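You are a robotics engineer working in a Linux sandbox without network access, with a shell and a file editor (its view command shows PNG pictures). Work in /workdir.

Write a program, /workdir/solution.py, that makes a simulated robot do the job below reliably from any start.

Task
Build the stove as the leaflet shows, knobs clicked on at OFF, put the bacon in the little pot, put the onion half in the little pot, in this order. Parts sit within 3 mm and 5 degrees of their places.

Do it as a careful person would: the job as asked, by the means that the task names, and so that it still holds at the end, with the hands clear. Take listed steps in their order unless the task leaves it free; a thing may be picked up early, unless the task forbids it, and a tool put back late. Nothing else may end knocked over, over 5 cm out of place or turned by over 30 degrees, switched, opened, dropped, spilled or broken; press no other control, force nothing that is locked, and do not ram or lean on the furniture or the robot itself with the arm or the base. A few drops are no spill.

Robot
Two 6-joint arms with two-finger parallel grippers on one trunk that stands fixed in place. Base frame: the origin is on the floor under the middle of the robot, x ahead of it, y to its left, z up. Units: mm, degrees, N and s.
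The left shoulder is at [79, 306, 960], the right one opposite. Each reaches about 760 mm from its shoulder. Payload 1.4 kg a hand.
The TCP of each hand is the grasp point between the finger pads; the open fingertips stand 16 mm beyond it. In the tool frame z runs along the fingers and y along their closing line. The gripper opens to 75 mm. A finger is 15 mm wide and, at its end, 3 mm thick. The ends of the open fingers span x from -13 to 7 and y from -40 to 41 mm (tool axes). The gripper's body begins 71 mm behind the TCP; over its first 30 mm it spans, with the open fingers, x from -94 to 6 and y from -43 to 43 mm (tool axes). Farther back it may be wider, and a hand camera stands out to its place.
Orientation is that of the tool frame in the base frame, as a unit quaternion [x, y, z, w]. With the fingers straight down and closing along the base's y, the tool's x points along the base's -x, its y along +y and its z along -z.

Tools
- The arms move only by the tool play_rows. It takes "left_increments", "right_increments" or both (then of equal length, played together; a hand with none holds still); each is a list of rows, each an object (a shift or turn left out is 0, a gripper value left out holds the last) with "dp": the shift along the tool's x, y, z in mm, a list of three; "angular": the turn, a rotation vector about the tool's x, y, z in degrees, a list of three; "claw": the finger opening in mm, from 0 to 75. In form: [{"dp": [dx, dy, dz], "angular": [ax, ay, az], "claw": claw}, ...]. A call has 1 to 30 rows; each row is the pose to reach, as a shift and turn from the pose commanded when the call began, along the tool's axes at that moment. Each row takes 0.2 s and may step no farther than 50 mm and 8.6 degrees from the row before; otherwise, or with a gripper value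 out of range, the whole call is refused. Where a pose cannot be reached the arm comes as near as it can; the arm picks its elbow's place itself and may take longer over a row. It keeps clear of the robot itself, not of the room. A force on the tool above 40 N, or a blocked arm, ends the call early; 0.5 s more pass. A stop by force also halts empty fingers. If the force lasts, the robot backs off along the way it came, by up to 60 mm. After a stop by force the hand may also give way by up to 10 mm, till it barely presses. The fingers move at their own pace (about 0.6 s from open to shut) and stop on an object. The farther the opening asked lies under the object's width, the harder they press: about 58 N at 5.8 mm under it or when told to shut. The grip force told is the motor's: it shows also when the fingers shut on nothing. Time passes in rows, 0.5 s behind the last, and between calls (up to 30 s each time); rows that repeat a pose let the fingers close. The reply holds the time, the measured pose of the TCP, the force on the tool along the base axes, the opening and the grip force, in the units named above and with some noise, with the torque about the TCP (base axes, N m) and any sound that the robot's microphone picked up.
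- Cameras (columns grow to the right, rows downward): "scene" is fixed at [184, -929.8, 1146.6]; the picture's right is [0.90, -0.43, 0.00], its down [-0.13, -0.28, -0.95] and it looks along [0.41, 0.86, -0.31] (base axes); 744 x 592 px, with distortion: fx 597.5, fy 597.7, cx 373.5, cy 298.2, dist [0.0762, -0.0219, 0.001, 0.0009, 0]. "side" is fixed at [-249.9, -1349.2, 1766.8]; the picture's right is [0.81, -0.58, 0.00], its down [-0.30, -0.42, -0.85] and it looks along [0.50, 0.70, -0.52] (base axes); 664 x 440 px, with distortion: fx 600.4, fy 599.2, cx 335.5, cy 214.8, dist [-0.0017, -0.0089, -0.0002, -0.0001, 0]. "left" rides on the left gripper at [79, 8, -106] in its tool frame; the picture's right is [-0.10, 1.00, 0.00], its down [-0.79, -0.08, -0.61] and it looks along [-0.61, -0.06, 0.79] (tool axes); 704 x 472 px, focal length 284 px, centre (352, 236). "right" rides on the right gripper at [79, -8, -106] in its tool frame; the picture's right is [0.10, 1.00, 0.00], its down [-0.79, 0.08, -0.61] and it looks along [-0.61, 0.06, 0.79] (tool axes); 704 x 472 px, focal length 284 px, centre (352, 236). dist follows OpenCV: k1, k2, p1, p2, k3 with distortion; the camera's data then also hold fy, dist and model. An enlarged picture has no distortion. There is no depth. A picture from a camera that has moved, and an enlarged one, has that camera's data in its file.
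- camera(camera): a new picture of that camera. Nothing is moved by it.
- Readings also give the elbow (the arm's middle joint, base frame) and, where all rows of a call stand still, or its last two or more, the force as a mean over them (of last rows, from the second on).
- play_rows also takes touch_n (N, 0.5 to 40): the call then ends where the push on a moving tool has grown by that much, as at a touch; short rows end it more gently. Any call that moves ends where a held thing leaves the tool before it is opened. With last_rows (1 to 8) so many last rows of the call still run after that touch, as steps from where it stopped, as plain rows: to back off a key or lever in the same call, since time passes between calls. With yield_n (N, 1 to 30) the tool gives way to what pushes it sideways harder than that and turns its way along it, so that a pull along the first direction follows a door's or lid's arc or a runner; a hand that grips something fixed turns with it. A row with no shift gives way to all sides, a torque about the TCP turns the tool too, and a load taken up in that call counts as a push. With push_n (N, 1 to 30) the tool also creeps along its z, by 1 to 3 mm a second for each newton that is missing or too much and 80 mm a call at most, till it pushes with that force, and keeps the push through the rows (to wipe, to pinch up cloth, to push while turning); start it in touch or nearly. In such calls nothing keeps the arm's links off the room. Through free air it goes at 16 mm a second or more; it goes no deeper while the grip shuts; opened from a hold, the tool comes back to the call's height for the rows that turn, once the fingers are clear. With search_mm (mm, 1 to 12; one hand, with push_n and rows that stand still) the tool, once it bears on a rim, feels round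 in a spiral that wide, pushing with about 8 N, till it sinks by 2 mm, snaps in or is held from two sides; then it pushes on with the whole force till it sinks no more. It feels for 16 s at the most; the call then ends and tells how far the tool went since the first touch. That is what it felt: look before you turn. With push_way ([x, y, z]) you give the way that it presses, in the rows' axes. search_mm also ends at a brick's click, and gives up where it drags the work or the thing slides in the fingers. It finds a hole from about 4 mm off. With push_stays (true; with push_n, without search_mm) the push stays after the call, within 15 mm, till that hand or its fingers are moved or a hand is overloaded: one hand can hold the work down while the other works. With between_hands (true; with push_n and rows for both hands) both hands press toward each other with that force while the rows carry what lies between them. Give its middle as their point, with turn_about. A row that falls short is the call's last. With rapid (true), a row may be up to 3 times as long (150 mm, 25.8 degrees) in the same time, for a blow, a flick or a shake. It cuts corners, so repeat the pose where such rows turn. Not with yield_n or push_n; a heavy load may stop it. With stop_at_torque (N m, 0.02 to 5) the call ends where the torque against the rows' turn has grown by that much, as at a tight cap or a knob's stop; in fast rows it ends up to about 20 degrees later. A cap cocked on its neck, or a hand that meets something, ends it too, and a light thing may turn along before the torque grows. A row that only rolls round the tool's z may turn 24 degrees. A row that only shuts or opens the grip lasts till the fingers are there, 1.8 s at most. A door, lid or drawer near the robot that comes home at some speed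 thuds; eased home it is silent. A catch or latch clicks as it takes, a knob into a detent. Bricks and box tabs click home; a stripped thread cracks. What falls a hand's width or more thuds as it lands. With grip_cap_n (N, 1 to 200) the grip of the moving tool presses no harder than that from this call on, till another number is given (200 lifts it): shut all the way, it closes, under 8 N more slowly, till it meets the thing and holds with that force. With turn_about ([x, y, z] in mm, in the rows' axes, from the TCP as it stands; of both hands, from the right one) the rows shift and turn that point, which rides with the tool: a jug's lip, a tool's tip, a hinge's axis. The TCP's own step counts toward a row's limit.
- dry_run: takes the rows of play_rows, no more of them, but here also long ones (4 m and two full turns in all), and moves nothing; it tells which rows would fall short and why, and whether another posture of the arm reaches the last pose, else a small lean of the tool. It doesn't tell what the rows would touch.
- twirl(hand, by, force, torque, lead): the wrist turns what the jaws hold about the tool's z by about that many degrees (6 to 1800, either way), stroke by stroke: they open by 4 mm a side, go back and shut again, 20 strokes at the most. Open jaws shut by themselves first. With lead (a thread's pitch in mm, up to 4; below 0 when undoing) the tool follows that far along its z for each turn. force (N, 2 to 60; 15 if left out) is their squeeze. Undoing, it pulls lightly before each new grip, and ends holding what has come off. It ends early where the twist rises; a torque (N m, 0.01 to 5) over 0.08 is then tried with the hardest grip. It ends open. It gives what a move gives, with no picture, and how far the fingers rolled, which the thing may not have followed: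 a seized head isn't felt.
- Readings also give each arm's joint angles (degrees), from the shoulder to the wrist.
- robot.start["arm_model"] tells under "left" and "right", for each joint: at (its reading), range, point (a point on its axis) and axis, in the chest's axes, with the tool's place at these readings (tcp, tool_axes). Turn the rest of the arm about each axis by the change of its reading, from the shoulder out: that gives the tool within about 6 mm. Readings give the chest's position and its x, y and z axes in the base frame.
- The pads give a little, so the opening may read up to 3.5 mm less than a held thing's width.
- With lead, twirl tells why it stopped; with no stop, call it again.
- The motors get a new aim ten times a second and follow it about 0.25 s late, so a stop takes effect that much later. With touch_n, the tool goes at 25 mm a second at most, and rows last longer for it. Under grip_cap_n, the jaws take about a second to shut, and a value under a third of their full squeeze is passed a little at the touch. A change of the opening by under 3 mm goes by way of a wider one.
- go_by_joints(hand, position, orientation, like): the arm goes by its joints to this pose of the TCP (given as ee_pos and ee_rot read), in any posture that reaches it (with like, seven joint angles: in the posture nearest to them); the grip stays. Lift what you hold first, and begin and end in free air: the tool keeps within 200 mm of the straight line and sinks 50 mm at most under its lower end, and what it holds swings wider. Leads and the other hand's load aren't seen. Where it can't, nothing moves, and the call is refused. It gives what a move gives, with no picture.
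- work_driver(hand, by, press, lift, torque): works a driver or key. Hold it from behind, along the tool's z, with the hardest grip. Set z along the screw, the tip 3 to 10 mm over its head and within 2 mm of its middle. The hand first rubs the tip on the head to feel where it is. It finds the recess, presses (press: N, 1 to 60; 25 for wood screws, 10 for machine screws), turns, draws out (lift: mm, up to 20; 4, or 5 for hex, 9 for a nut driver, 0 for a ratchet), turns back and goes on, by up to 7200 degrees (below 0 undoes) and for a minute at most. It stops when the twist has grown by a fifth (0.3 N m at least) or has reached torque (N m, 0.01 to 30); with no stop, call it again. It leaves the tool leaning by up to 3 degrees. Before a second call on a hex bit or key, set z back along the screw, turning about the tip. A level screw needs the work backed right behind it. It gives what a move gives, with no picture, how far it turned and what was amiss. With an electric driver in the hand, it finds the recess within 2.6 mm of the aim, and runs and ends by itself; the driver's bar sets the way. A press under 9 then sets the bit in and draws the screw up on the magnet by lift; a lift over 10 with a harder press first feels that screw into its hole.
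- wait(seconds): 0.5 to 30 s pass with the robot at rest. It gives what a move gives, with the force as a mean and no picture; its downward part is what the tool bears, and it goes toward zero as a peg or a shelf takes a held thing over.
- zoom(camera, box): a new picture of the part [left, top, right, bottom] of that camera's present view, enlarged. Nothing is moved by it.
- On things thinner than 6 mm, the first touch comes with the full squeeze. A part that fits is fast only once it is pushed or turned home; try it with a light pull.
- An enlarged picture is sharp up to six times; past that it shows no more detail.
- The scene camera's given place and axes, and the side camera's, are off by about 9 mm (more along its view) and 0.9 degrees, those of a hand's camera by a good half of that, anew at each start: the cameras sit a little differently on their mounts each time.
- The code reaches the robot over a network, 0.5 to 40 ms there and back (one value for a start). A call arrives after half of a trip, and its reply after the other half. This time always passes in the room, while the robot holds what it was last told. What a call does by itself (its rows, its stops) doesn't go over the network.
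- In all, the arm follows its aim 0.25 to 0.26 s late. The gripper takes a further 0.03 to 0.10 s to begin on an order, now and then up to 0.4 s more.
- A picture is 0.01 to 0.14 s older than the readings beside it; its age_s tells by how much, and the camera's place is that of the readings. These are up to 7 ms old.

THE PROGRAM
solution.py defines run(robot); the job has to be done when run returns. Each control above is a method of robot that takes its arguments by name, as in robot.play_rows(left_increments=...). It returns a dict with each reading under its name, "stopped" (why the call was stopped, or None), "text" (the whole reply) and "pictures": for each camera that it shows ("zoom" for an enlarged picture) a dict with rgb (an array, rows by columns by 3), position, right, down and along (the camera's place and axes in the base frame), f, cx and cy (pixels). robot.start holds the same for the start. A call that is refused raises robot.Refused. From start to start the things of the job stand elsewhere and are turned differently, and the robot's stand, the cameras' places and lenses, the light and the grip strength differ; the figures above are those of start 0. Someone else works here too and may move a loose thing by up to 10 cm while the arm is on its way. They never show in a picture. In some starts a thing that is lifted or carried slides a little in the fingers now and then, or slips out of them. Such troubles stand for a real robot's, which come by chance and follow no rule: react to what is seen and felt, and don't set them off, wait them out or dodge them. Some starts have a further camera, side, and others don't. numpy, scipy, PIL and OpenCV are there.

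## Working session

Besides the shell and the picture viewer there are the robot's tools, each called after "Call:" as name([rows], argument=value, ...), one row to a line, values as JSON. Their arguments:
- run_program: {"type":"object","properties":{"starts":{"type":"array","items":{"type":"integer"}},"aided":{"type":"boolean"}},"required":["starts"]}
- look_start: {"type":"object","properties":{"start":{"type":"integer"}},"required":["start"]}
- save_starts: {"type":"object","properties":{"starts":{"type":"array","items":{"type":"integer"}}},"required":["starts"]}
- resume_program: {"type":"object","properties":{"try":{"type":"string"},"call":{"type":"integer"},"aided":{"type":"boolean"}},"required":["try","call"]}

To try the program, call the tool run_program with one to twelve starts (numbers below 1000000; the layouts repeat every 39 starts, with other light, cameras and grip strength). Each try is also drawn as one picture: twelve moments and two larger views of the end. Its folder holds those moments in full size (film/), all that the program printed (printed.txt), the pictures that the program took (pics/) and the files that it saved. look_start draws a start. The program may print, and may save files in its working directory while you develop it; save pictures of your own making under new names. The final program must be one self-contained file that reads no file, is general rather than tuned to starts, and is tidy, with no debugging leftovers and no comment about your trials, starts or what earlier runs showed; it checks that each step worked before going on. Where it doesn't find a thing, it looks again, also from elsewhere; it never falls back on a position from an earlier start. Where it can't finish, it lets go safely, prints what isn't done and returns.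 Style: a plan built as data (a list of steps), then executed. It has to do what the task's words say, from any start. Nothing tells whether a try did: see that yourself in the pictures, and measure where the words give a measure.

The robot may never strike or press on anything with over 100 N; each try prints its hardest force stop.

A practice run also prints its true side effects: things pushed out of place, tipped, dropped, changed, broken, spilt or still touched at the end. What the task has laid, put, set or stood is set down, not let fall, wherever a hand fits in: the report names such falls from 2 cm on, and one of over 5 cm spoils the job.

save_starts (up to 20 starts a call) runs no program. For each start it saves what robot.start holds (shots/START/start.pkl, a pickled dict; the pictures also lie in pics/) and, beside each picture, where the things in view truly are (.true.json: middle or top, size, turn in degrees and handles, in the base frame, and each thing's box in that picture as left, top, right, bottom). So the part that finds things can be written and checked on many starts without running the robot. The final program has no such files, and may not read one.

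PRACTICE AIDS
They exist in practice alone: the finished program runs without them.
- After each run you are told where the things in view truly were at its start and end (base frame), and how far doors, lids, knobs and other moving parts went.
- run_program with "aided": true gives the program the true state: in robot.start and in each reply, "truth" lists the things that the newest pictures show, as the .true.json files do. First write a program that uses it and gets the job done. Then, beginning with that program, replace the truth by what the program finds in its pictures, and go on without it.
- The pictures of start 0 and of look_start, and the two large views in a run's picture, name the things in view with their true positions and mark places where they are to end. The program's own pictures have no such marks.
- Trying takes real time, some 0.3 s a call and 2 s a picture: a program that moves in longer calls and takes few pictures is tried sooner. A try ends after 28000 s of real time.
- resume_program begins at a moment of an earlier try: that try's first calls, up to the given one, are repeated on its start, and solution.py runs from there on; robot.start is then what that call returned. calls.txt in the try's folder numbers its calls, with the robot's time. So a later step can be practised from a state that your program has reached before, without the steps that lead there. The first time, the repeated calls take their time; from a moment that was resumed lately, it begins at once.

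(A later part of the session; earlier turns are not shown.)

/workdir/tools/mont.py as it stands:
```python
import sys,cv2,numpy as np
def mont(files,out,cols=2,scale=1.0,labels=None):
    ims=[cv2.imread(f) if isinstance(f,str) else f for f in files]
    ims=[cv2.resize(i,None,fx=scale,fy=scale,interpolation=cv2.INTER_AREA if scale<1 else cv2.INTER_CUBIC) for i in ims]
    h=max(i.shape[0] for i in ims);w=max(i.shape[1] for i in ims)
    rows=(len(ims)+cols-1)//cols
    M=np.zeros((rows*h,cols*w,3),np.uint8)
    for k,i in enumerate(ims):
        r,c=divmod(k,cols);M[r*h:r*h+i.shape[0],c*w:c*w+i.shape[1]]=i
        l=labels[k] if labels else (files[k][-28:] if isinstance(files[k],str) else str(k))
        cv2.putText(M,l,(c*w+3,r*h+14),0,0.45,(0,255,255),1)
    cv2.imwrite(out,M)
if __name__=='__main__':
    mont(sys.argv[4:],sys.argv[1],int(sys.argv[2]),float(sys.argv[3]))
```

```bash
cd /workdir; head -85 runs/003_start0/printed.txt | grep -v '^right\|^chest' | cut -c1-190; ls runs/003_start0 runs/003_start0/pics; python3 tools/mont.py view/a.png 3 0.9 $(ls runs/003_start0/pics/*.png | grep -v 000_)
```

```text
/workdir/runs/003_start0 ['.link', 'solution.py', 'printed.txt', 'pics'] True
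go [400. 300. 980.] err [0.3 3.7 0.6] [ 0.11 -1.15 -1.03] F [-3.2, -0.4, -1.4] q [-0.4, 24.3, 0.0, 74.7, 80.0, 90.1, -1.4] t 1.4 [] 1.69
clock: 1.4
left_ee_pos: [400.3, 303.7, 980.6]
left_ee_rot: [0.009, 1.0, 0.001, 0.01]
left_wrist_force: [-3.2, -0.4, -1.4]
left_wrist_torque: [0.09, -0.01, -0.07]
left_width: 75.0
left_finger_force: 0.1
left_joint angles: [-0.4, 24.3, 0.0, 74.7, 80.0, 90.1, -1.4]
left_elbow: [188.0, 299.6, 1202.6]
left joints allow a turn about the tool's z of: [120.0, -120.0]
['stopped', 'text', 'clock', 'left_ee_pos', 'left_ee_rot', 'left_wrist_force', 'left_wrist_torque', 'left_width', 'left_finger_force', 'left_joint angles', 'left_elbow', 'right_ee_pos', 'rig
taken ['stopped', 'text', 'taken', 'truth', 'pictures'] 1.6546287536621094
go [480. 150. 900.] err [ 1.3 -0.5  3.7] [-0.25 -0.77  0.19] F [-6.5, 1.7, -0.8] q [19.6, 55.8, 0.0, 39.7, 83.7, 90.0, -0.1] t 3.0 [] 1.41
go [560. 120. 860.] err [-14.2   4.5 -15.9] [1.38 4.17 0.07] F [5.3, -2.2, -0.2] q [19.8, 50.9, 0.0, 62.5, 46.1, 89.8, -0.1] t 4.4 [] 1.18
go [561.5 120.  860. ] err [ -9.4   2.6 -16.2] [0.9  2.72 0.04] F [0.0, -0.1, -2.2] q [19.8, 51.0, 0.0, 62.6, 44.4, 89.8, -0.1] t 5.2 [] 0.73
go [563. 120. 860.] err [ -9.4   2.7 -15.2] [0.85 2.6  0.13] F [-1.0, 0.3, -1.7] q [19.7, 51.0, 0.0, 62.3, 44.4, 89.8, -0.1] t 6.0 [] 1.08
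go [564.5 120.  860. ] err [-5.9  1.  -9.7] [0.45 1.62 0.11] F [-2.8, 1.1, -0.9] q [19.7, 51.2, 0.0, 61.0, 44.5, 89.8, -0.1] t 6.7 [] 0.6
go [566. 120. 860.] err [-5.1  0.6 -7.1] [0.36 1.27 0.21] F [-4.1, 1.2, -1.2] q [19.7, 51.3, 0.0, 60.4, 44.6, 89.8, -0.1] t 7.5 [] 0.75
go [564.5 120.  860. ] err [-3.8  0.5 -7. ] [0.35 1.16 0.21] F [-0.3, 1.6, -2.0] q [19.7, 51.2, 0.0, 60.5, 44.5, 89.8, -0.1] t 8.2 [] 0.69
go [563. 120. 860.] err [-2.6  0.6 -7. ] [0.35 1.16 0.21] F [1.9, -1.0, -0.5] q [19.7, 51.1, 0.0, 60.7, 44.4, 89.8, -0.1] t 8.9 [] 0.59
go [561.5 120.  860. ] err [-1.8  0.3 -7.4] [0.39 1.26 0.1 ] F [6.2, -1.3, -0.1] q [19.7, 50.9, 0.0, 61.1, 44.3, 89.8, -0.1] t 9.7 [] 0.49
go [560. 120. 860.] err [-1.8  0.4 -9.6] [0.43 1.48 0.09] F [8.0, -2.2, -0.4] q [19.8, 50.9, 0.0, 61.6, 44.0, 89.8, -0.1] t 10.4 [] 0.65
go [558.5 120.  860. ] err [ -2.5   1.  -12.6] [0.49 1.84 0.1 ] F [6.7, -2.7, 0.1] q [19.8, 50.7, 0.0, 62.5, 43.7, 89.8, -0.1] t 11.2 [] 1.49
go [557. 120. 860.] err [ -1.7   1.2 -12.7] [0.49 1.84 0.1 ] F [7.8, -2.7, -0.5] q [19.8, 50.6, 0.0, 62.8, 43.5, 89.8, -0.1] t 11.9 [] 0.66
go [557.  121.5 860. ] err [ -2.7   0.5 -12.8] [0.49 1.84 0.1 ] F [7.4, -1.8, -0.3] q [19.7, 50.3, 0.0, 63.3, 43.3, 89.8, -0.1] t 12.7 [] 0.66
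go [557. 123. 860.] err [ -3.1   0.4 -13. ] [0.6  1.82 0.12] F [6.3, -2.8, -0.1] q [19.6, 50.1, 0.0, 63.8, 43.1, 89.8, -0.1] t 13.4 [] 0.73
go [557.  124.5 860. ] err [ -3.4  -0.7 -13.2] [0.58 1.82 0.23] F [6.3, -3.6, 0.2] q [19.6, 49.9, 0.0, 64.1, 42.9, 89.8, -0.1] t 14.2 [] 0.58
go [557. 126. 860.] err [ -3.2  -2.2 -13.2] [0.58 1.82 0.23] F [6.0, -2.8, -0.1] q [19.6, 49.9, 0.0, 64.1, 42.8, 89.8, -0.1] t 14.9 [] 0.61
go [557.  124.5 860. ] err [ -3.2  -0.8 -13.1] [0.58 1.82 0.23] F [4.5, -0.9, 0.5] q [19.6, 49.9, 0.0, 64.0, 42.9, 89.8, -0.1] t 15.7 [] 0.67
go [557. 123. 860.] err [ -3.3   0.4 -13.1] [0.6  1.82 0.12] F [3.3, -2.0, 0.1] q [19.6, 49.9, 0.0, 64.0, 42.9, 89.8, -0.1] t 16.4 [] 1.27
go [557.  121.5 860. ] err [ -3.5   1.2 -12.8] [0.58 1.71 0.13] F [4.2, -2.2, -1.0] q [19.7, 49.9, 0.0, 64.1, 42.9, 89.8, -0.1] t 17.2 [] 0.58
go [557. 120. 860.] err [ -3.7   2.2 -12.8] [ 0.5   1.72 -0.01] F [4.8, -2.3, -0.5] q [19.8, 49.9, 0.0, 64.1, 42.9, 89.8, -0.1] t 17.9 [] 0.58
go [557.  118.5 860. ] err [ -3.8   3.  -12.9] [ 0.5   1.72 -0.01] F [2.4, 0.4, -1.0] q [19.9, 49.9, 0.0, 64.0, 42.9, 89.8, -0.1] t 18.7 [] 0.6
go [557. 117. 860.] err [ -3.7   4.3 -12.8] [ 0.5   1.72 -0.01] F [-0.2, 0.6, -0.4] q [19.9, 50.0, 0.0, 63.9, 43.0, 89.8, -0.1] t 19.4 [] 0.52
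go [557.  117.  861.5] err [ -3.8   4.2 -14.2] [ 0.5   1.72 -0.01] F [1.8, -0.4, -0.7] q [19.9, 49.9, 0.0, 63.9, 43.0, 89.8, -0.1] t 20.1 [] 0.55
go [557. 117. 863.] err [ -3.7   4.1 -15.5] [ 0.5   1.72 -0.01] F [1.6, -0.4, -0.6] q [19.9, 49.9, 0.0, 63.9, 43.0, 89.8, -0.1] t 20.9 [] 0.53
go [557.  117.  864.5] err [ -3.5   4.  -16.9] [ 0.5   1.72 -0.01] F [1.7, 1.0, -2.4] q [19.9, 50.0, 0.0, 63.8, 43.0, 89.8, -0.1] t 21.6 [] 1.42
go [557. 117. 866.] err [ -4.    3.8 -18.2] [0.63 1.81 0.01] F [-0.8, 0.9, -2.2] q [19.9, 50.0, 0.0, 63.7, 43.1, 89.8, -0.1] t 22.4 [] 0.55
go [557.  117.  867.5] err [ -4.9   4.4 -19.5] [0.66 2.03 0.  ] F [-0.7, 0.5, -2.3] q [19.9, 50.0, 0.0, 63.6, 43.6, 89.8, -0.1] t 23.1 [] 0.57
go [557. 117. 869.] err [ -4.4   4.3 -19. ] [0.66 2.03 0.  ] F [-0.8, -0.1, -2.7] q [19.9, 50.0, 0.0, 63.1, 44.0, 89.8, -0.1] t 23.9 [] 0.54
go [557.  117.  867.5] err [ -4.7   4.3 -17.4] [0.66 2.03 0.  ] F [0.8, -0.1, -1.9] q [19.9, 50.0, 0.0, 63.2, 44.0, 89.9, -0.1] t 24.6 [] 0.72
go [557. 117. 866.] err [ -4.7   4.3 -15.8] [0.66 2.03 0.  ] F [0.7, 0.2, -1.6] q [19.9, 50.0, 0.0, 63.2, 44.0, 89.8, -0.1] t 25.4 [] 0.54
go [557.  117.  864.5] err [ -4.6   4.2 -14.1] [0.66 2.03 0.  ] F [0.0, 0.6, -1.4] q [19.9, 50.0, 0.0, 63.1, 44.0, 89.9, -0.1] t 26.1 [] 0.7
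go [557. 117. 863.] err [ -4.7   4.2 -12.6] [0.66 2.03 0.  ] F [1.9, 0.1, -0.1] q [19.9, 49.9, 0.0, 63.2, 44.0, 89.9, -0.1] t 26.9 [] 1.31
go [557.  117.  861.5] err [ -4.6   4.1 -11. ] [0.66 2.03 0.  ] F [0.7, -0.4, -1.5] q [20.0, 49.9, 0.0, 63.1, 44.0, 89.9, -0.1] t 27.6 [] 0.61
go [557. 117. 860.] err [-4.6  3.8 -9.4] [0.66 2.03 0.  ] F [0.8, 0.2, -0.3] q [20.0, 49.9, 0.0, 63.2, 44.0, 89.9, -0.1] t 28.4 [] 0.61
clock: 30.9
left_ee_pos: [552.5, 120.6, 850.9]
left_ee_rot: [0.171, 0.965, -0.036, 0.196]
left_wrist_force: [1.0, -0.3, -1.3]
left_mean force: [1.3, -0.03, -0.72]
left_wrist_torque: [-0.01, 0.03, -0.03]
left_width: 75.0
left_finger_force: 0.0
left_joint angles: [20.0, 49.9, 0.0, 63.1, 44.0, 89.9, -0.1]
left_elbow: [268.6, 221.6, 1128.9]
go [640. 150. 870.] err [-4.5 -0.5  5.2] [0.09 0.92 0.34] F [-1.0, -0.1, 0.7] q [14.6, 49.9, 0.0, 64.1, 24.9, 89.8, 0.1] t 32.0 [] 1.01
left hand would fall short: row 3 (row 3: the arm is stretched; short by 3.0 mm and 0.0 degrees; no clear posture reaches the last pose from here; it does with the tool turned by [-4.0, -14.
go [466. 210. 800.] err [ -1.6  -1.9 -10. ] [0.32 0.47 0.25] F [3.9, -0.8, -1.4] q [12.9, 42.3, 0.0, 90.2, 38.2, 89.9, -1.8] t 33.9 [] 1.7
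go [466. 210. 900.] err [ -3.2  -1.6 -11. ] [0.4  1.16 0.37] F [0.0, 0.4, -1.0] q [12.9, 34.9, 0.0, 78.7, 57.5, 89.9, -1.8] t 35.9 [] 1.57
[{'name': 'table stove', 'centre': [632.0, 75.0, 775.0], 'size': [330.0, 210.0, 71.0], 'yaw': -88.0, 'tilt': 0, 'foot_top_z': [740.0, 811.0]}, {'name': 'alloy ring base', 'centre': [485.0, 3
runs/003_start0:
calls.txt
film
film.png
pics
printed.txt
solution.py
test.pkl

runs/003_start0/pics:
000_left.json
000_left.png
000_right.json
000_right.png
000_scene.json
000_scene.png
000_side.json
000_side.png
002_left.json
002_left.png
004_left.json
004_left.png
006_left.json
006_left.png
007_zoom.json
007_zoom.png
048_left.json
048_left.png
051_left.json
051_left.png
052_zoom.json
052_zoom.png
054_left.json
054_left.png
055_zoom.json
055_zoom.png
```

View /workdir/view/a.png

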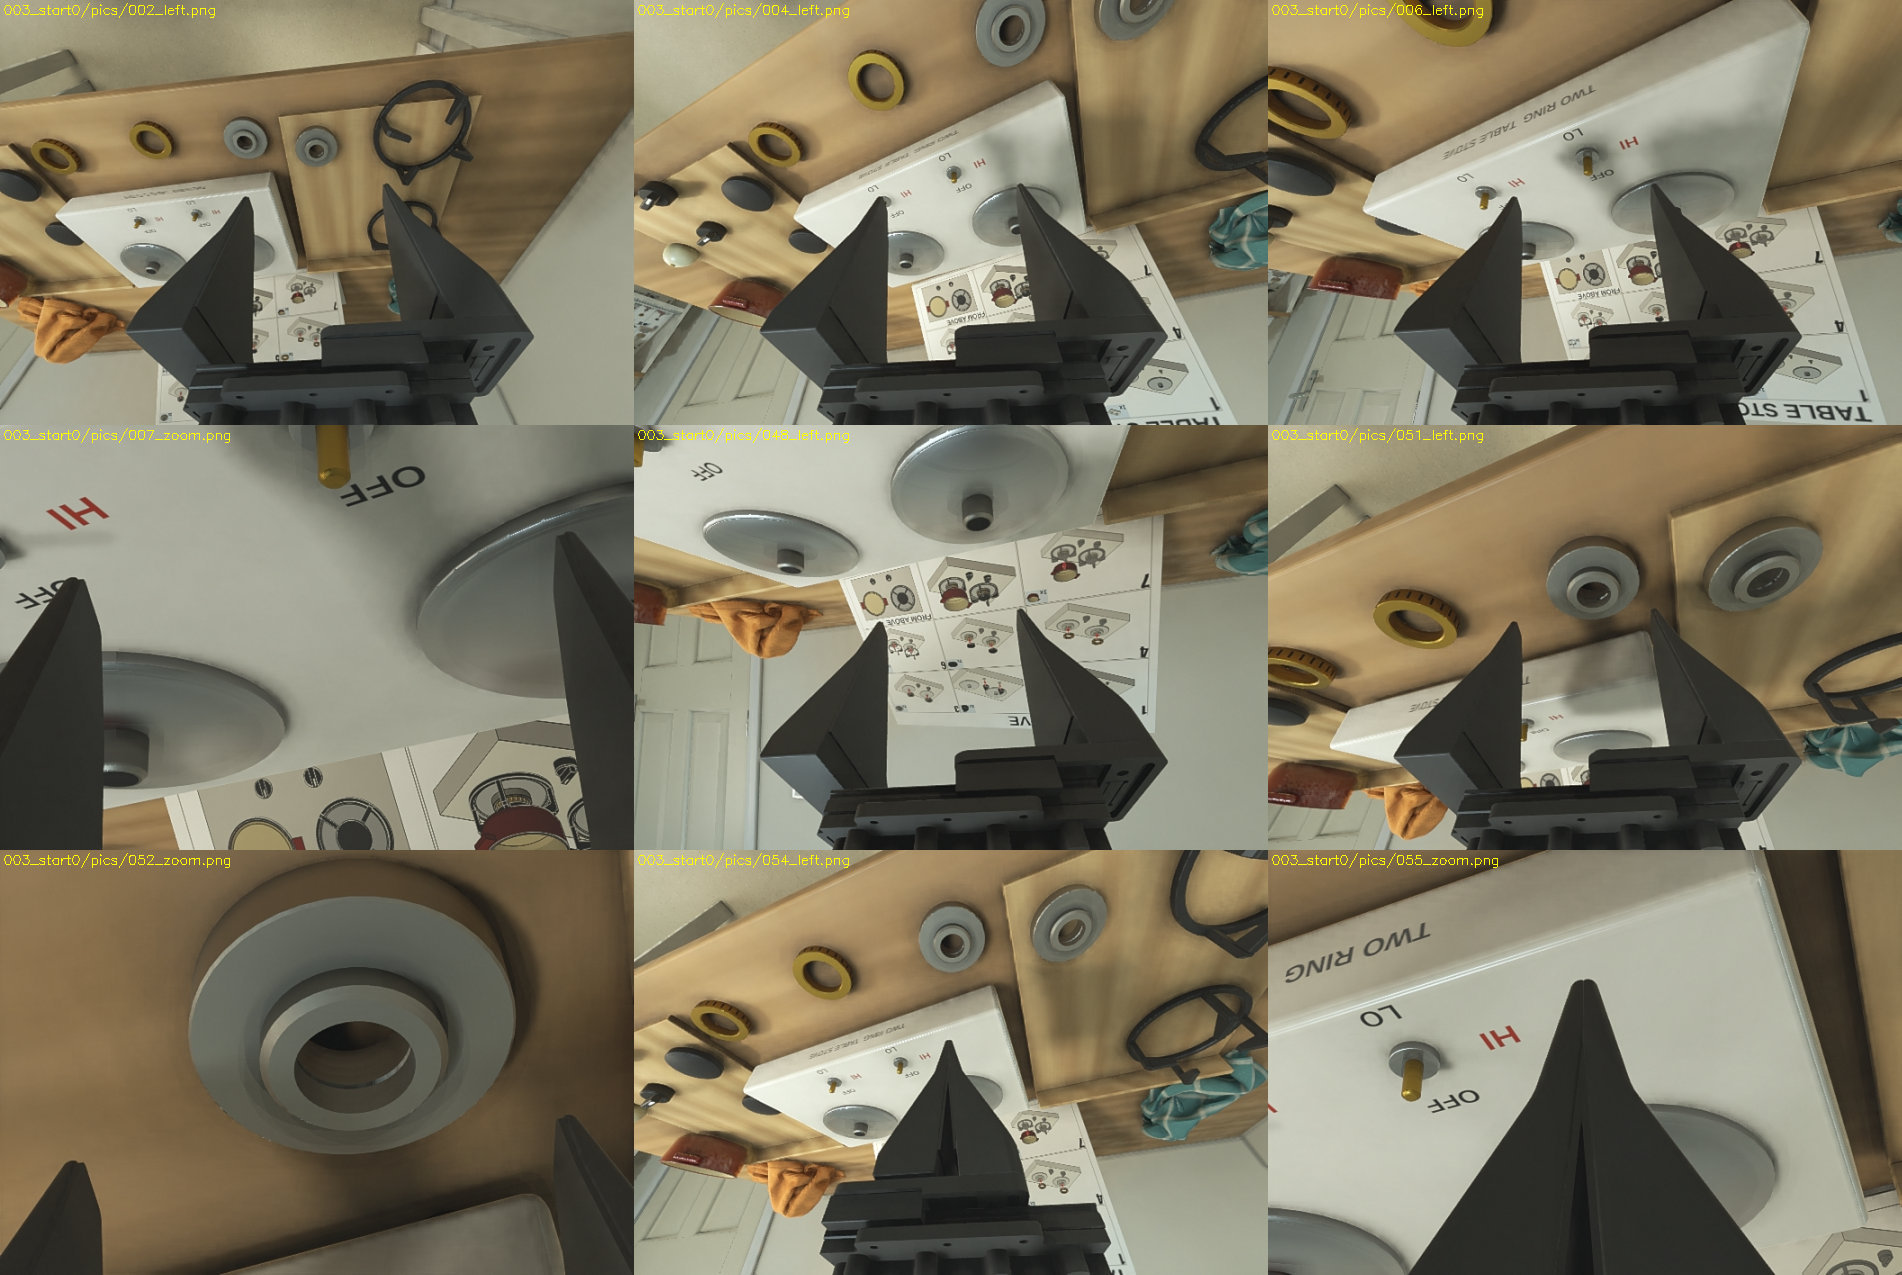

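```bash
cd /workdir; mkdir -p dev; cat > dev/kin.py <<'E'
import numpy as np
from scipy.spatial.transform import Rotation as Rot
np.set_printoptions(precision=2,suppress=True,linewidth=200)
def rx(a): return Rot.from_rotvec([np.radians(a),0,0]).as_matrix()
def ry(a): return Rot.from_rotvec([0,np.radians(a),0]).as_matrix()
def rz(a): return Rot.from_rotvec([0,0,np.radians(a)]).as_matrix()
def pose(R=None,p=None):
    T=np.eye(4)
    if R is not None: T[:3,:3]=R
    if p is not None: T[:3,3]=p
    return T
def inv(T): return pose(T[:3,:3].T,-T[:3,:3].T@T[:3,3])
def rotvec(R): return np.degrees(Rot.from_matrix(R).as_rotvec())
def tool_rot(az,tilt): return rz(az)@ry(180-tilt)
SIDE={'left':1,'right':-1}
R0,L1,L2,L3,BEND=20.0,264.0,252.24,74.0,103.76
TCP=np.array([44.0,0,166.3])
def fk(h,q,full=False):
    s=SIDE[h]
    A=rz(-s*q[0]); b=np.array([60,300.*s,960]); p1=b+A@[R0,0,0]
    p2=p1+A@ry(q[1])@[0,0,L1]; p3=p2+A@ry(q[1]+q[2]-BEND)@[L2,0,0]
    B=A@ry(q[1]+q[2]+q[3]); w=p3+B@[0,0,L3]
    C=B@rx(-s*(q[4]-90)); R=C@rz(-s*q[5])
    T=pose(R,w+R@TCP)
    if full: return T,[b,p1,p2,p3,w,w],[np.array([0,0,-s]),A[:,1],A[:,1],A[:,1],-s*B[:,0],-s*C[:,2]]
    return T
def jac(h,q):
    T,P,A=fk(h,q,True)
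    return np.array([np.r_[np.cross(a,T[:3,3]-p),a] for p,a in zip(P,A)]).T
def ik(h,T):
    s=SIDE[h]; R=T[:3,:3]; w=T[:3,3]-R@TCP-[60,300.*s,960]
    az=np.degrees(np.arctan2(w[1],w[0])); M=rz(-az)@R
    pitch=np.degrees(np.arctan2(M[0,2],M[2,2]))%360
    N=ry(-pitch)@M
    a5=np.degrees(np.arctan2(-N[1,2],N[2,2])); a6=np.degrees(np.arctan2(-N[0,1],N[0,0]))
    r=np.hypot(w[0],w[1])-R0-L3*np.sin(np.radians(pitch)); z=w[2]-L3*np.cos(np.radians(pitch))
    c=(r*r+z*z-L1*L1-L2*L2)/(2*L1*L2)
    if abs(c)>1: return None
    e=np.arccos(c); q2=np.degrees(np.arctan2(r,z)-np.arctan2(L2*np.sin(e),L1+L2*c)); q3=np.degrees(e)+BEND-90
    return np.array([-s*az,q2,q3,pitch-q2-q3,90-s*a5,-s*a6])
def reading(r,h): return pose(Rot.from_quat(r[h+'_ee_rot']).as_matrix(),r[h+'_ee_pos'])
def joints(r,h): return np.delete(r[h+'_joint angles'],2)
def campose(p): return pose(np.array([p['right'],p['down'],p['along']]).T,p['position'])
E
python3 - <<'E'
import sys; sys.path.insert(0,'dev')
from kin import *
import pickle
E_=[]
for s in range(20):
    d=pickle.load(open(f'shots/{s}/start.pkl','rb'))
    for h in SIDE:
        m=d['arm_model'][h]; q=np.delete(m['at'],2); T=fk(h,q)
        e=np.array(m['tcp'])+[0,0,960]-T[:3,3]; Rm=np.array(m['tool_axes']).T
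        E_.append(np.r_[T[:3,:3].T@e,rotvec(T[:3,:3].T@Rm),ik(h,T)-q])
        if s<4: print(h,q,E_[-1][:6],rotvec(Rm@tool_rot(0,0).T),np.array(d[h+'_ee_pos'])-T[:3,3])
print(np.mean(E_,0),np.std(E_,0))
E
```

```text
left [-17.74   6.93  97.07  76.31  90.17 -17.15] [-0.05  0.02 -0.02 -0.   -0.   -0.01] [0.07 0.34 0.6 ] [0.05 0.02 0.12]
right [  5.77  -0.14 104.84  75.38  89.34   5.52] [-0.04  0.02 -0.02 -0.    0.   -0.  ] [0.65 0.15 0.25] [-0.06  0.02  0.02]
left [-20.1    6.41  98.03  76.23  90.52 -19.56] [-0.03 -0.02 -0.   -0.   -0.    0.  ] [0.26 0.8  0.54] [-0.07  0.18  0.2 ]
right [  6.89   1.27 103.53  75.31  89.41   6.67] [-0.02 -0.03  0.    0.01  0.    0.  ] [0.57 0.18 0.22] [-0.18 -0.33 -0.2 ]
left [-22.12   6.4  100.04  74.5   90.57 -21.37] [ 0.05  0.04 -0.07  0.   -0.   -0.01] [0.18 1.08 0.75] [-0.15  0.14 -0.03]
right [ 9.8   5.43 89.75 84.85 89.36  9.48] [ 0.06  0.03 -0.04  0.    0.   -0.  ] [0.62 0.14 0.32] [-0.16  0.13  0.04]
left [15.03 11.96 91.58 76.56 89.4  14.73] [ 0.01  0.03  0.04  0.   -0.   -0.  ] [-0.56  0.25 -0.3 ] [-0.01  0.23 -0.24]
right [33.05 18.99 82.32 78.77 90.69 32.35] [ 0.02  0.   -0.    0.    0.   -0.  ] [-0.63 -0.3   0.7 ] [0.18 0.1  0.1 ]
[-0.   -0.   -0.02  0.   -0.    0.   -0.   -0.    0.   -0.    0.   -0.  ] [0.04 0.03 0.04 0.   0.01 0.   0.   0.   0.   0.   0.   0.  ]
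```

```bash
cd /workdir; cat > solution.py <<'E'
import sys; sys.path.insert(0,'/workdir/dev')
from kin import *
import pickle,time
def run(robot):
    log=[]
    for h in ('left','right'):
        s=SIDE[h]
        q0=ik(h,pose(tool_rot(0,20),[520,300*s,930]))
        T=fk(h,q0)
        r=robot.go_by_joints(hand=h,position=list(T[:3,3]),orientation=list(Rot.from_matrix(T[:3,:3]).as_quat()))
        print(r['text'][:300]); print(ik(h,reading(r,h))-q0)
        cur=[q0.copy()]
        def goq(q,hold=1,tag=''):
            T0=fk(h,cur[0]); n=int(max(1,np.ceil(np.abs(q-cur[0]).max()/3)))
            rows=[]
            for k in range(1,n+1+hold):
                D=inv(T0)@fk(h,cur[0]+(q-cur[0])*min(1,k/n))
                rows.append(dict(dp=list(D[:3,3]),angular=list(rotvec(D[:3,:3]))))
            r=robot.play_rows(**{h+'_increments':rows}); cur[0]=q.copy()
            log.append((h,tag,q.copy(),{k:v for k,v in r.items() if k not in('pictures','truth')}))
            return r
        for name,qq in (('A',q0),('B',ik(h,pose(tool_rot(0,10),[330,300*s,880])))):
            goq(qq,2,name+'go')
            for d in [4,0]+list(np.arange(-.5,-5.1,-.5))+list(np.arange(-4.5,5.1,.5)):
                goq(qq+d*np.array([1,-1,-1,1,1,1]),1,name+'ramp')
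            for a in (1,-1,1,-1):
                for d in (3,2.6,2.2,1.8,1.4,1,.6,0): pass
                goq(qq+a*np.array([8,-5,-5,8,8,8]),1,name+'big'); goq(qq,0,name+'back0'); goq(qq,0,name+'back1'); goq(qq,4,name+'back2')
        goq(q0,2,'end')
    pickle.dump(log,open('log.pkl','wb'))
E
```

```text
(no output)
```

Call:
run_program(starts=[0,2])

```text
start 0: the program ran to its end; ended at 221 s after 200 calls; force stops 0; side effects: none; picture: runs/004_start0/film.png
truly, at the start (base frame, mm): table stove middle [632.0, 75.0, 775.0], turned -88.0 degrees; alloy ring base middle [485.0, 305.0, 758.0], turned -90.0 degrees; brass flame ring middle [456.0, 82.0, 746.0], turned -32.0 degrees; black flame cover middle [498.0, -145.0, 756.0], turned 89.0 degrees; pan support middle [478.0, 448.0, 774.0], turned -69.0 degrees; alloy ring base middle [466.0, 210.0, 749.0], turned 96.0 degrees; brass flame ring middle [465.0, -63.0, 746.0], turned 143.0 degrees; black flame cover middle [605.0, -153.0, 756.0], turned 65.0 degrees; pan support middle [670.0, 448.0, 774.0], turned -45.0 degrees; little pot middle [693.0, -379.0, 776.0], turned 139.0 degrees; stove knob middle [449.0, -246.0, 762.0], turned 13.0 degrees; stove knob middle [525.0, -262.0, 762.0], turned 9.0 degrees; bacon middle [417.0, -318.0, 758.0], turned 14.0 degrees; little pot top [693.0, -375.0, 752.0], turned -41.0 degrees; onion half middle [541.0, -363.0, 763.0], turned -166.0 degrees; stove grate board middle [600.0, 390.0, 759.0], turned -90.0 degrees
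truly, at the end (base frame, mm): table stove middle [632.0, 75.0, 775.0], turned -88.0 degrees; alloy ring base middle [485.0, 305.0, 758.0], turned -90.0 degrees; brass flame ring middle [456.0, 82.0, 746.0], turned -32.0 degrees; black flame cover middle [498.0, -145.0, 756.0], turned 89.0 degrees; pan support middle [478.0, 448.0, 774.0], turned -69.0 degrees; alloy ring base middle [466.0, 210.0, 749.0], turned 96.0 degrees; brass flame ring middle [465.0, -63.0, 746.0], turned 143.0 degrees; black flame cover middle [605.0, -153.0, 756.0], turned 65.0 degrees; pan support middle [670.0, 448.0, 774.0], turned -45.0 degrees; little pot middle [693.0, -379.0, 776.0], turned 139.0 degrees; stove knob middle [449.0, -246.0, 762.0], turned 13.0 degrees; stove knob middle [525.0, -262.0, 762.0], turned 9.0 degrees; bacon middle [417.0, -318.0, 758.0], turned 14.0 degrees; little pot top [693.0, -375.0, 752.0], turned -41.0 degrees; onion half middle [541.0, -363.0, 763.0], turned -166.0 degrees; little pot board middle [600.0, -240.0, 759.0], turned -90.0 degrees
clock: 1.1
left_ee_pos: [510.4, 298.1, 930.4]
left_ee_rot: [0.021, 0.987, 0.002, 0.161]
left_wrist_force: [-2.0, -0.6, 0.0]
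left_wrist_torque: [0.06, 0.06, -0.05]
left_width: 75.0
left_finger_force: 0.1
left_joint angles: [0.4, 33.0, 0.0, 72.9, 55.6, 89.9, -2.0]
left_elbow: [223.0, 297.6, 1182.6]
ri
[ 0.43 -0.88  1.08  1.28 -0.03 -2.01]
clock: 111.2
left_ee_pos: [518.7, 302.0, 933.9]
left_ee_rot: [0.001, 0.984, -0.002, 0.179]
left_wrist_force: [-5.9, 0.3, -1.8]
left_wrist_torque: [0.01, -0.03, -0.05]
left_width: 75.0
left_finger_force: 0.0
left_joint angles: [-0.3, 32.8, 0.0, 72.7, 53.9, 89.7, -0.4]
left_elbow: [225.2, 301.3, 1182.
[ 0.16 -0.59  1.17  1.23 -0.29  0.9 ]

start 2: the program ran to its end; ended at 216 s after 200 calls; force stops 0; side effects: none; picture: runs/004_start2/film.png
truly, at the start (base frame, mm): table stove middle [418.0, 173.0, 775.0], turned 93.0 degrees; alloy ring base middle [285.0, 405.0, 758.0], turned -90.0 degrees; brass flame ring middle [513.0, 398.0, 755.0], turned -46.0 degrees; black flame cover middle [235.0, -198.0, 755.0], turned -121.0 degrees; pan support middle [282.0, 549.0, 774.0], turned -175.0 degrees; alloy ring base middle [377.0, 405.0, 758.0], turned -90.0 degrees; brass flame ring middle [237.0, 158.0, 746.0], turned -59.0 degrees; black flame cover middle [462.0, -48.0, 756.0], turned -90.0 degrees; pan support middle [470.0, 548.0, 774.0], turned -45.0 degrees; little pot middle [468.0, -188.0, 777.0], turned -90.0 degrees; stove knob middle [232.0, -117.0, 760.0], turned 58.0 degrees; stove knob middle [343.0, -128.0, 762.0], turned -90.0 degrees; bacon middle [258.0, -317.0, 753.0], turned -105.0 degrees; little pot top [468.0, -188.0, 753.0], turned 90.0 degrees; onion half middle [350.0, -266.0, 763.0], turned -143.0 degrees; stove grate board middle [400.0, 490.0, 759.0], turned -90.0 degrees
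truly, at the end (base frame, mm): table stove middle [418.0, 173.0, 775.0], turned 93.0 degrees; alloy ring base middle [285.0, 405.0, 758.0], turned -90.0 degrees; brass flame ring middle [513.0, 398.0, 755.0], turned -46.0 degrees; black flame cover middle [235.0, -198.0, 755.0], turned -121.0 degrees; pan support middle [282.0, 549.0, 774.0], turned -175.0 degrees; alloy ring base middle [377.0, 405.0, 758.0], turned -90.0 degrees; brass flame ring middle [237.0, 158.0, 746.0], turned -59.0 degrees; black flame cover middle [462.0, -48.0, 756.0], turned -90.0 degrees; pan support middle [470.0, 548.0, 774.0], turned -45.0 degrees; little pot middle [468.0, -188.0, 777.0], turned -90.0 degrees; stove knob middle [232.0, -117.0, 760.0], turned 58.0 degrees; stove knob middle [343.0, -128.0, 762.0], turned -90.0 degrees; bacon middle [258.0, -317.0, 753.0], turned -105.0 degrees; little pot top [468.0, -188.0, 753.0], turned 90.0 degrees; onion half middle [350.0, -266.0, 763.0], turned -143.0 degrees; stove leaflet middle [682.0, 117.0, 873.0], turned -87.0 degrees
clock: 1.1
left_ee_pos: [512.3, 296.0, 924.8]
left_ee_rot: [0.023, 0.986, 0.002, 0.163]
left_wrist_force: [-4.9, 0.0, -2.1]
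left_wrist_torque: [0.09, 0.04, -0.01]
left_width: 75.3
left_finger_force: 0.1
left_joint angles: [0.7, 33.3, 0.0, 73.6, 54.3, 90.1, -1.9]
left_elbow: [223.1, 295.9, 1181.3]
ri
[ 0.71 -0.59  1.93 -0.11  0.02 -1.97]
clock: 108.9
left_ee_pos: [517.9, 300.1, 934.4]
left_ee_rot: [0.001, 0.984, -0.003, 0.179]
left_wrist_force: [-7.3, -0.4, -1.4]
left_wrist_torque: [-0.01, -0.04, -0.01]
left_width: 75.3
left_finger_force: 0.1
left_joint angles: [-0.1, 32.6, 0.0, 72.9, 53.9, 89.6, -0.2]
left_elbow: [219.3, 300.6, 118
[-0.13 -0.22  1.4   2.03 -0.34  0.96]
```

```bash
cd /workdir; cat > tools/plot.py <<'E'
import cv2,numpy as np
COL=[(255,0,0),(0,140,0),(0,0,255),(200,0,200),(0,160,200),(90,90,90),(200,160,0)]
def plot(series,title='',w=420,h=260,dots=True,lines=True):
    im=np.full((h,w,3),255,np.uint8)
    X=np.concatenate([np.asarray(s[0],float) for s in series]);Y=np.concatenate([np.asarray(s[1],float) for s in series])
    x0,x1,y0,y1=X.min(),X.max()+1e-9,Y.min(),Y.max()+1e-9
    f=lambda x,y:(int(40+(x-x0)/(x1-x0)*(w-50)),int(h-20-(y-y0)/(y1-y0)*(h-40)))
    for v in np.linspace(y0,y1,5):
        cv2.line(im,f(x0,v),f(x1,v),(225,225,225));cv2.putText(im,f'{v:.3g}',(0,f(x0,v)[1]+3),0,.35,(0,0,0))
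    for v in np.linspace(x0,x1,5): cv2.putText(im,f'{v:.3g}',(f(v,y0)[0]-15,h-5),0,.35,(0,0,0))
    for k,(x,y) in enumerate(series):
        P=[f(a,b) for a,b in zip(x,y)]
        if lines: cv2.polylines(im,[np.array(P)],False,COL[k%7],1,cv2.LINE_AA)
        if dots:
            for p in P: cv2.circle(im,p,2,COL[k%7],-1)
    cv2.putText(im,title,(45,12),0,.42,(0,0,0));return im
def grid(ims,cols,out):
    while len(ims)%cols: ims.append(np.full_like(ims[0],255))
    cv2.imwrite(out,np.vstack([np.hstack(ims[i:i+cols]) for i in range(0,len(ims),cols)]))
E
python3 - <<'E'
import sys; sys.path[:0]=['dev','tools']
from kin import *
from plot import *
import pickle
ims=[]
for st in (0,2):
  log=pickle.load(open(f'runs/004_start{st}/log.pkl','rb'))
  for h in SIDE:
    L=[l for l in log if l[0]==h]
    qc=np.array([l[2] for l in L]); qm=np.array([ik(h,reading(l[3],h)) for l in L])
    tau=np.array([jac(h,q).T@np.r_[np.array(l[3][h+'_wrist_force'])/1000,l[3][h+'_wrist_torque']] for q,l in zip(qm,L)])
    e=qc-qm
    print(st,h,'kp',np.array([np.polyfit(np.radians(e[:,j]),-tau[:,j],1) for j in range(6)]).T.tolist().__repr__() if 0 else np.array([np.polyfit(np.radians(e[:,j]),-tau[:,j],1) for j in range(6)]).T.ravel(), 'res',np.array([np.std(-tau[:,j]-np.polyval(np.polyfit(e[:,j],-tau[:,j],1),e[:,j])) for j in range(6)]))
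    if h=='left' or st==0:
      for j in range(6):
        ims.append(plot([(np.arange(len(L)),e[:,j])],f's{st} {h} J{j+1} cmd-meas',w=640,h=190))
ims=[ims[k*6+j] for j in range(6) for k in range(3)]
grid(ims,3,'view/a.png')
E
```

```text
0 left kp [26.61 26.6  34.44 -1.76 -4.42  4.92 -0.04 -0.08  0.11 -0.    0.02 -0.  ] res [0.21 0.29 0.33 0.25 0.11 0.04]
0 right kp [22.27 28.98 26.79  1.28 -3.35  4.91 -0.02 -0.1  -0.04 -0.05  0.   -0.  ] res [0.16 0.35 0.37 0.27 0.08 0.03]
2 left kp [21.07 21.33 26.65  5.3  -2.4   4.58  0.01 -0.1   0.03 -0.02 -0.01  0.01] res [0.18 0.32 0.4  0.33 0.09 0.03]
2 right kp [20.91 22.24 24.21  6.94 -2.84  4.8   0.02 -0.12 -0.04 -0.06 -0.01  0.  ] res [0.17 0.33 0.42 0.3  0.08 0.03]
```

View /workdir/view/a.png

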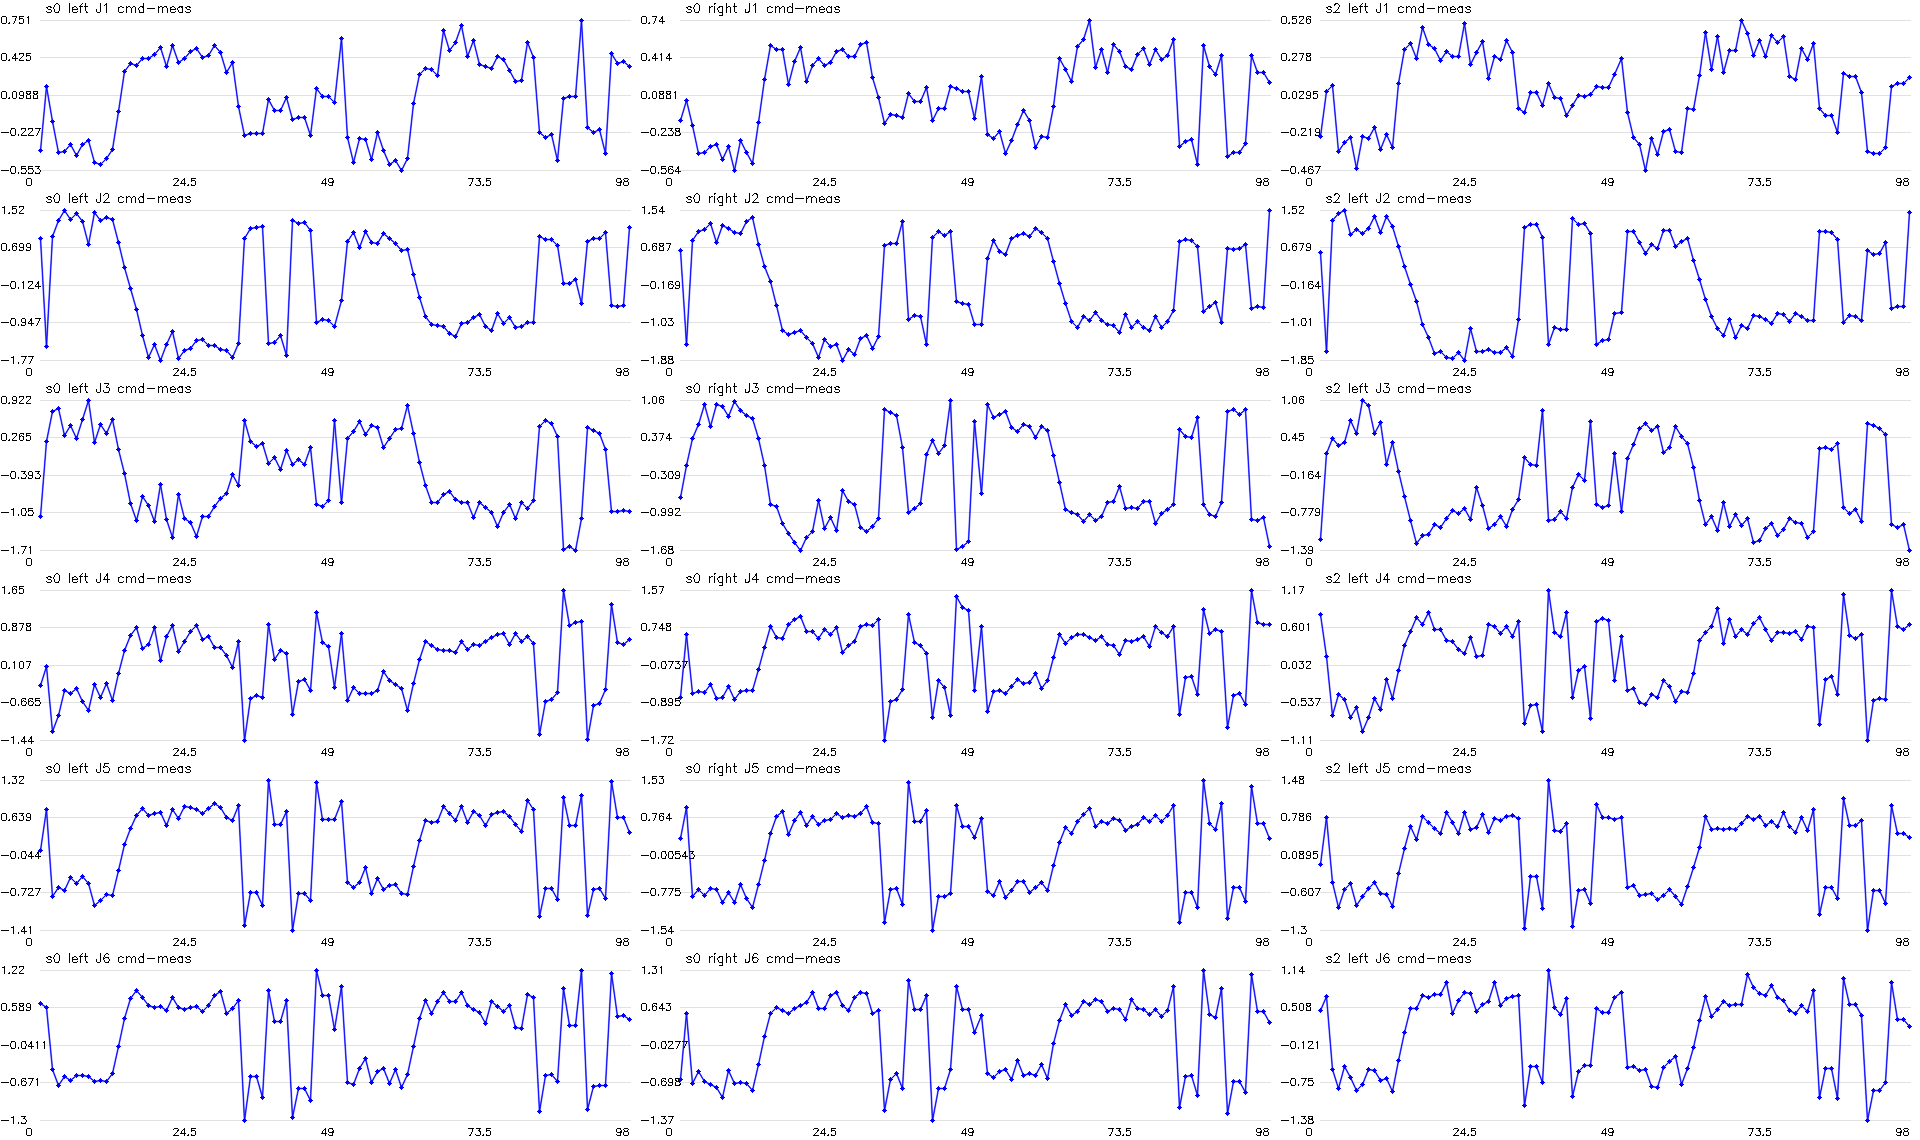

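```bash
cd /workdir; cat > dev/exp.py <<'E'
from kin import *
import pickle,time
class X:
    def __init__(s,robot):
        s.r=robot; s.log=[]; s.cur={}; s.pics=[]; s.last=robot.start
    def sync(s,h,T):
        r=s.r.go_by_joints(hand=h,position=list(T[:3,3]),orientation=list(Rot.from_matrix(T[:3,:3]).as_quat()))
        s.cur[h]=ik(h,T); s.last=r
    def path(s,h,qs,tag='',claw=None,**kw):
        T0=fk(h,s.cur[h]); rows=[]
        for q in qs:
            D=inv(T0)@fk(h,q); rows.append(dict(dp=list(D[:3,3]),angular=list(rotvec(D[:3,:3]))))
        if claw is not None: rows[0]['claw']=claw
        r=s.r.play_rows(**{h+'_increments':rows},**kw); s.cur[h]=qs[-1].copy(); s.last=r
        if r['stopped']: print('STOP',tag,r['stopped'])
        s.log.append((h,tag,qs[-1].copy(),{k:v for k,v in r.items() if k not in('pictures',)}))
        return r
    def goq(s,h,q,hold=1,tag='',claw=None,step=3.5):
        c=s.cur[h]; d=q-c
        n=int(max(1,np.ceil(max(np.abs(d[:3]).sum()/step,np.abs(d[3:]).sum()/5,np.abs(d).sum()/8))))
        qs=[c+d*min(1,k/n) for k in range(1,n+1+hold)]
        for i in range(0,len(qs),30): r=s.path(h,qs[i:i+30],tag,claw)
        return r
    def go(s,h,p,az,tilt,**kw):
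        q=ik(h,pose(tool_rot(az,tilt),p))
        if q is None or abs(q[3])>88 or abs(q[5])>118: print('unreachable',p,az,tilt,q); return False
        s.goq(h,q,**kw); return True
    def pic(s,h,tag='',at=None,size=None):
        if at is None: r=s.r.camera(camera=h); p=r['pictures'][h]
        else:
            Tc=reading(s.last,h)@s.mount(h); c=inv(Tc)@np.r_[at,1]; u=352+283.8*c[0]/c[2]; v=236+283.8*c[1]/c[2]
            w=max(117,283.8*size/c[2]); hh=w*472/704
            u=np.clip(u,w/2,704-w/2); v=np.clip(v,hh/2,472-hh/2)
            r=s.r.zoom(camera=h,box=[int(u-w/2),int(v-hh/2),int(u+w/2),int(v+hh/2)]); p=r['pictures']['zoom']
        s.pics.append(dict(p,h=h,tag=tag,read={k:v for k,v in s.last.items() if k not in('pictures','text')},truth=r.get('truth')))
        return p
    def mount(s,h): return inv(reading(s.r.start,h))@campose(s.r.start['pictures'][h])
    def save(s): pickle.dump((s.log,s.pics,s.r.start),open('log.pkl','wb'))
E
cat > solution.py <<'E'
import sys; sys.path.insert(0,'/workdir/dev')
from exp import *
def run(robot):
    x=X(robot); h='left'
    x.sync(h,pose(tool_rot(0,20),[450,300,980]))
    x.go(h,[540,200,900],-10,25)
    q0=x.cur[h].copy()
    for j in (0,1,2,3,4):
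        for d in list(np.arange(.8,2.61,.1))+list(np.arange(0.4,-1.9,-.1)):
            q=q0.copy(); q[j]+=d; x.path(h,[q],f'J{j}')
        x.path(h,[q0])
    # stove at (485,125), photo session
    S=np.array([485,125,790.])
    for p,az,t in [((470,125,960),-10,-10),((440,125,900),-20,0),((500,200,880),0,10),((500,60,880),-25,20),((450,200,880),-70,0),((430,60,880),50,0),((470,160,830),-20,25),((540,205,850),-10,30),((540,45,850),-25,38),((500,205,870),-90,-10)]:
        if x.go(h,p,az,t):
            x.pic(h,'stove')
            if p[2]<=880:
                b=S+[27,80 if p[1]>125 else -80,5]; x.pic(h,'burner',b,150)
                x.pic(h,'stem',S+[-65,45 if p[1]>125 else -45,5],80)
    x.go(h,(400,300,950),0,0)
    x.save()
E
```

```text
(no output)
```

Call:
run_program(starts=[9], aided=true)

```text
start 9: the program ran to its end; ended at 199 s after 252 calls; force stops 0; side effects: none; picture: runs/005_start9/film.png
truly, at the start (base frame, mm): table stove middle [485.0, 125.0, 775.0], turned -90.0 degrees; alloy ring base middle [335.0, 355.0, 758.0], turned -90.0 degrees; brass flame ring middle [512.0, 338.0, 755.0], turned -78.0 degrees; black flame cover middle [573.0, -109.0, 756.0], turned 26.0 degrees; pan support middle [326.0, 568.0, 771.0], turned 88.0 degrees; alloy ring base middle [289.0, 219.0, 749.0], turned 130.0 degrees; brass flame ring middle [271.0, -97.0, 746.0], turned -165.0 degrees; black flame cover middle [320.0, 55.0, 747.0], turned -156.0 degrees; pan support middle [520.0, 498.0, 774.0], turned -45.0 degrees; little pot middle [540.0, -246.0, 777.0], turned -89.0 degrees; stove knob middle [251.0, -255.0, 753.0], turned 69.0 degrees; stove knob middle [410.0, -100.0, 762.0], turned 64.0 degrees; bacon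 middle [342.0, -247.0, 762.0], turned -143.0 degrees; little pot top [540.0, -246.0, 753.0], turned 91.0 degrees; onion half middle [417.0, -249.0, 763.0], turned -3.0 degrees; little pot board middle [471.0, -199.0, 759.0], turned -89.0 degrees
truly, at the end (base frame, mm): table stove middle [485.0, 125.0, 775.0], turned -90.0 degrees; alloy ring base middle [335.0, 355.0, 758.0], turned -90.0 degrees; brass flame ring middle [512.0, 338.0, 755.0], turned -78.0 degrees; black flame cover middle [573.0, -109.0, 756.0], turned 26.0 degrees; pan support middle [326.0, 568.0, 771.0], turned 88.0 degrees; alloy ring base middle [289.0, 219.0, 749.0], turned 130.0 degrees; brass flame ring middle [271.0, -97.0, 746.0], turned -165.0 degrees; black flame cover middle [320.0, 55.0, 747.0], turned -156.0 degrees; pan support middle [520.0, 498.0, 774.0], turned -45.0 degrees; little pot middle [540.0, -246.0, 777.0], turned -89.0 degrees; stove knob middle [251.0, -255.0, 753.0], turned 69.0 degrees; stove knob middle [410.0, -100.0, 762.0], turned 64.0 degrees; bacon middle [342.0, -247.0, 762.0], turned -143.0 degrees; little pot top [540.0, -246.0, 753.0], turned 91.0 degrees; onion half middle [417.0, -249.0, 763.0], turned -3.0 degrees; stove grate board middle [450.0, 440.0, 759.0], turned -90.0 degrees
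unreachable (470, 125, 960) -10 -10 None
```

```bash
cd /workdir; python3 - <<'E'
import sys; sys.path[:0]=['dev','tools']
from kin import *
from plot import *
from mont import mont
import pickle,glob
log,pics,start=pickle.load(open(sorted(glob.glob('runs/*_start9/log.pkl'))[-1],'rb'))
ims=[];h='left'
for j in range(5):
    L=[l for l in log if l[1]==f'J{j}']
    qc=np.array([l[2] for l in L]); P=np.array([l[3][h+'_ee_pos'] for l in L]); qm=np.array([joints(l[3],h) for l in L])
    c=jac(h,qm[0])[:3,j]*np.pi/180
    a=qm[0,j]+(P-P[0])@c/(c@c)
    ims.append(plot([(qc[:,j],a),(qc[:,j],qm[:,j])],f'J{j+1} lever {np.linalg.norm(c):.1f}mm/deg',w=500,h=300))
    ims.append(plot([(np.arange(len(L)),(P-P[0]-np.outer(a-a[0],c))[:,k]) for k in range(3)],'off-axis',w=500,h=300))
grid(ims,4,'view/a.png')
print(len(pics))
mont([p['rgb'][...,::-1] for p in pics[:20]],'view/b.png',4,0.68)
E
```

```text
25
```

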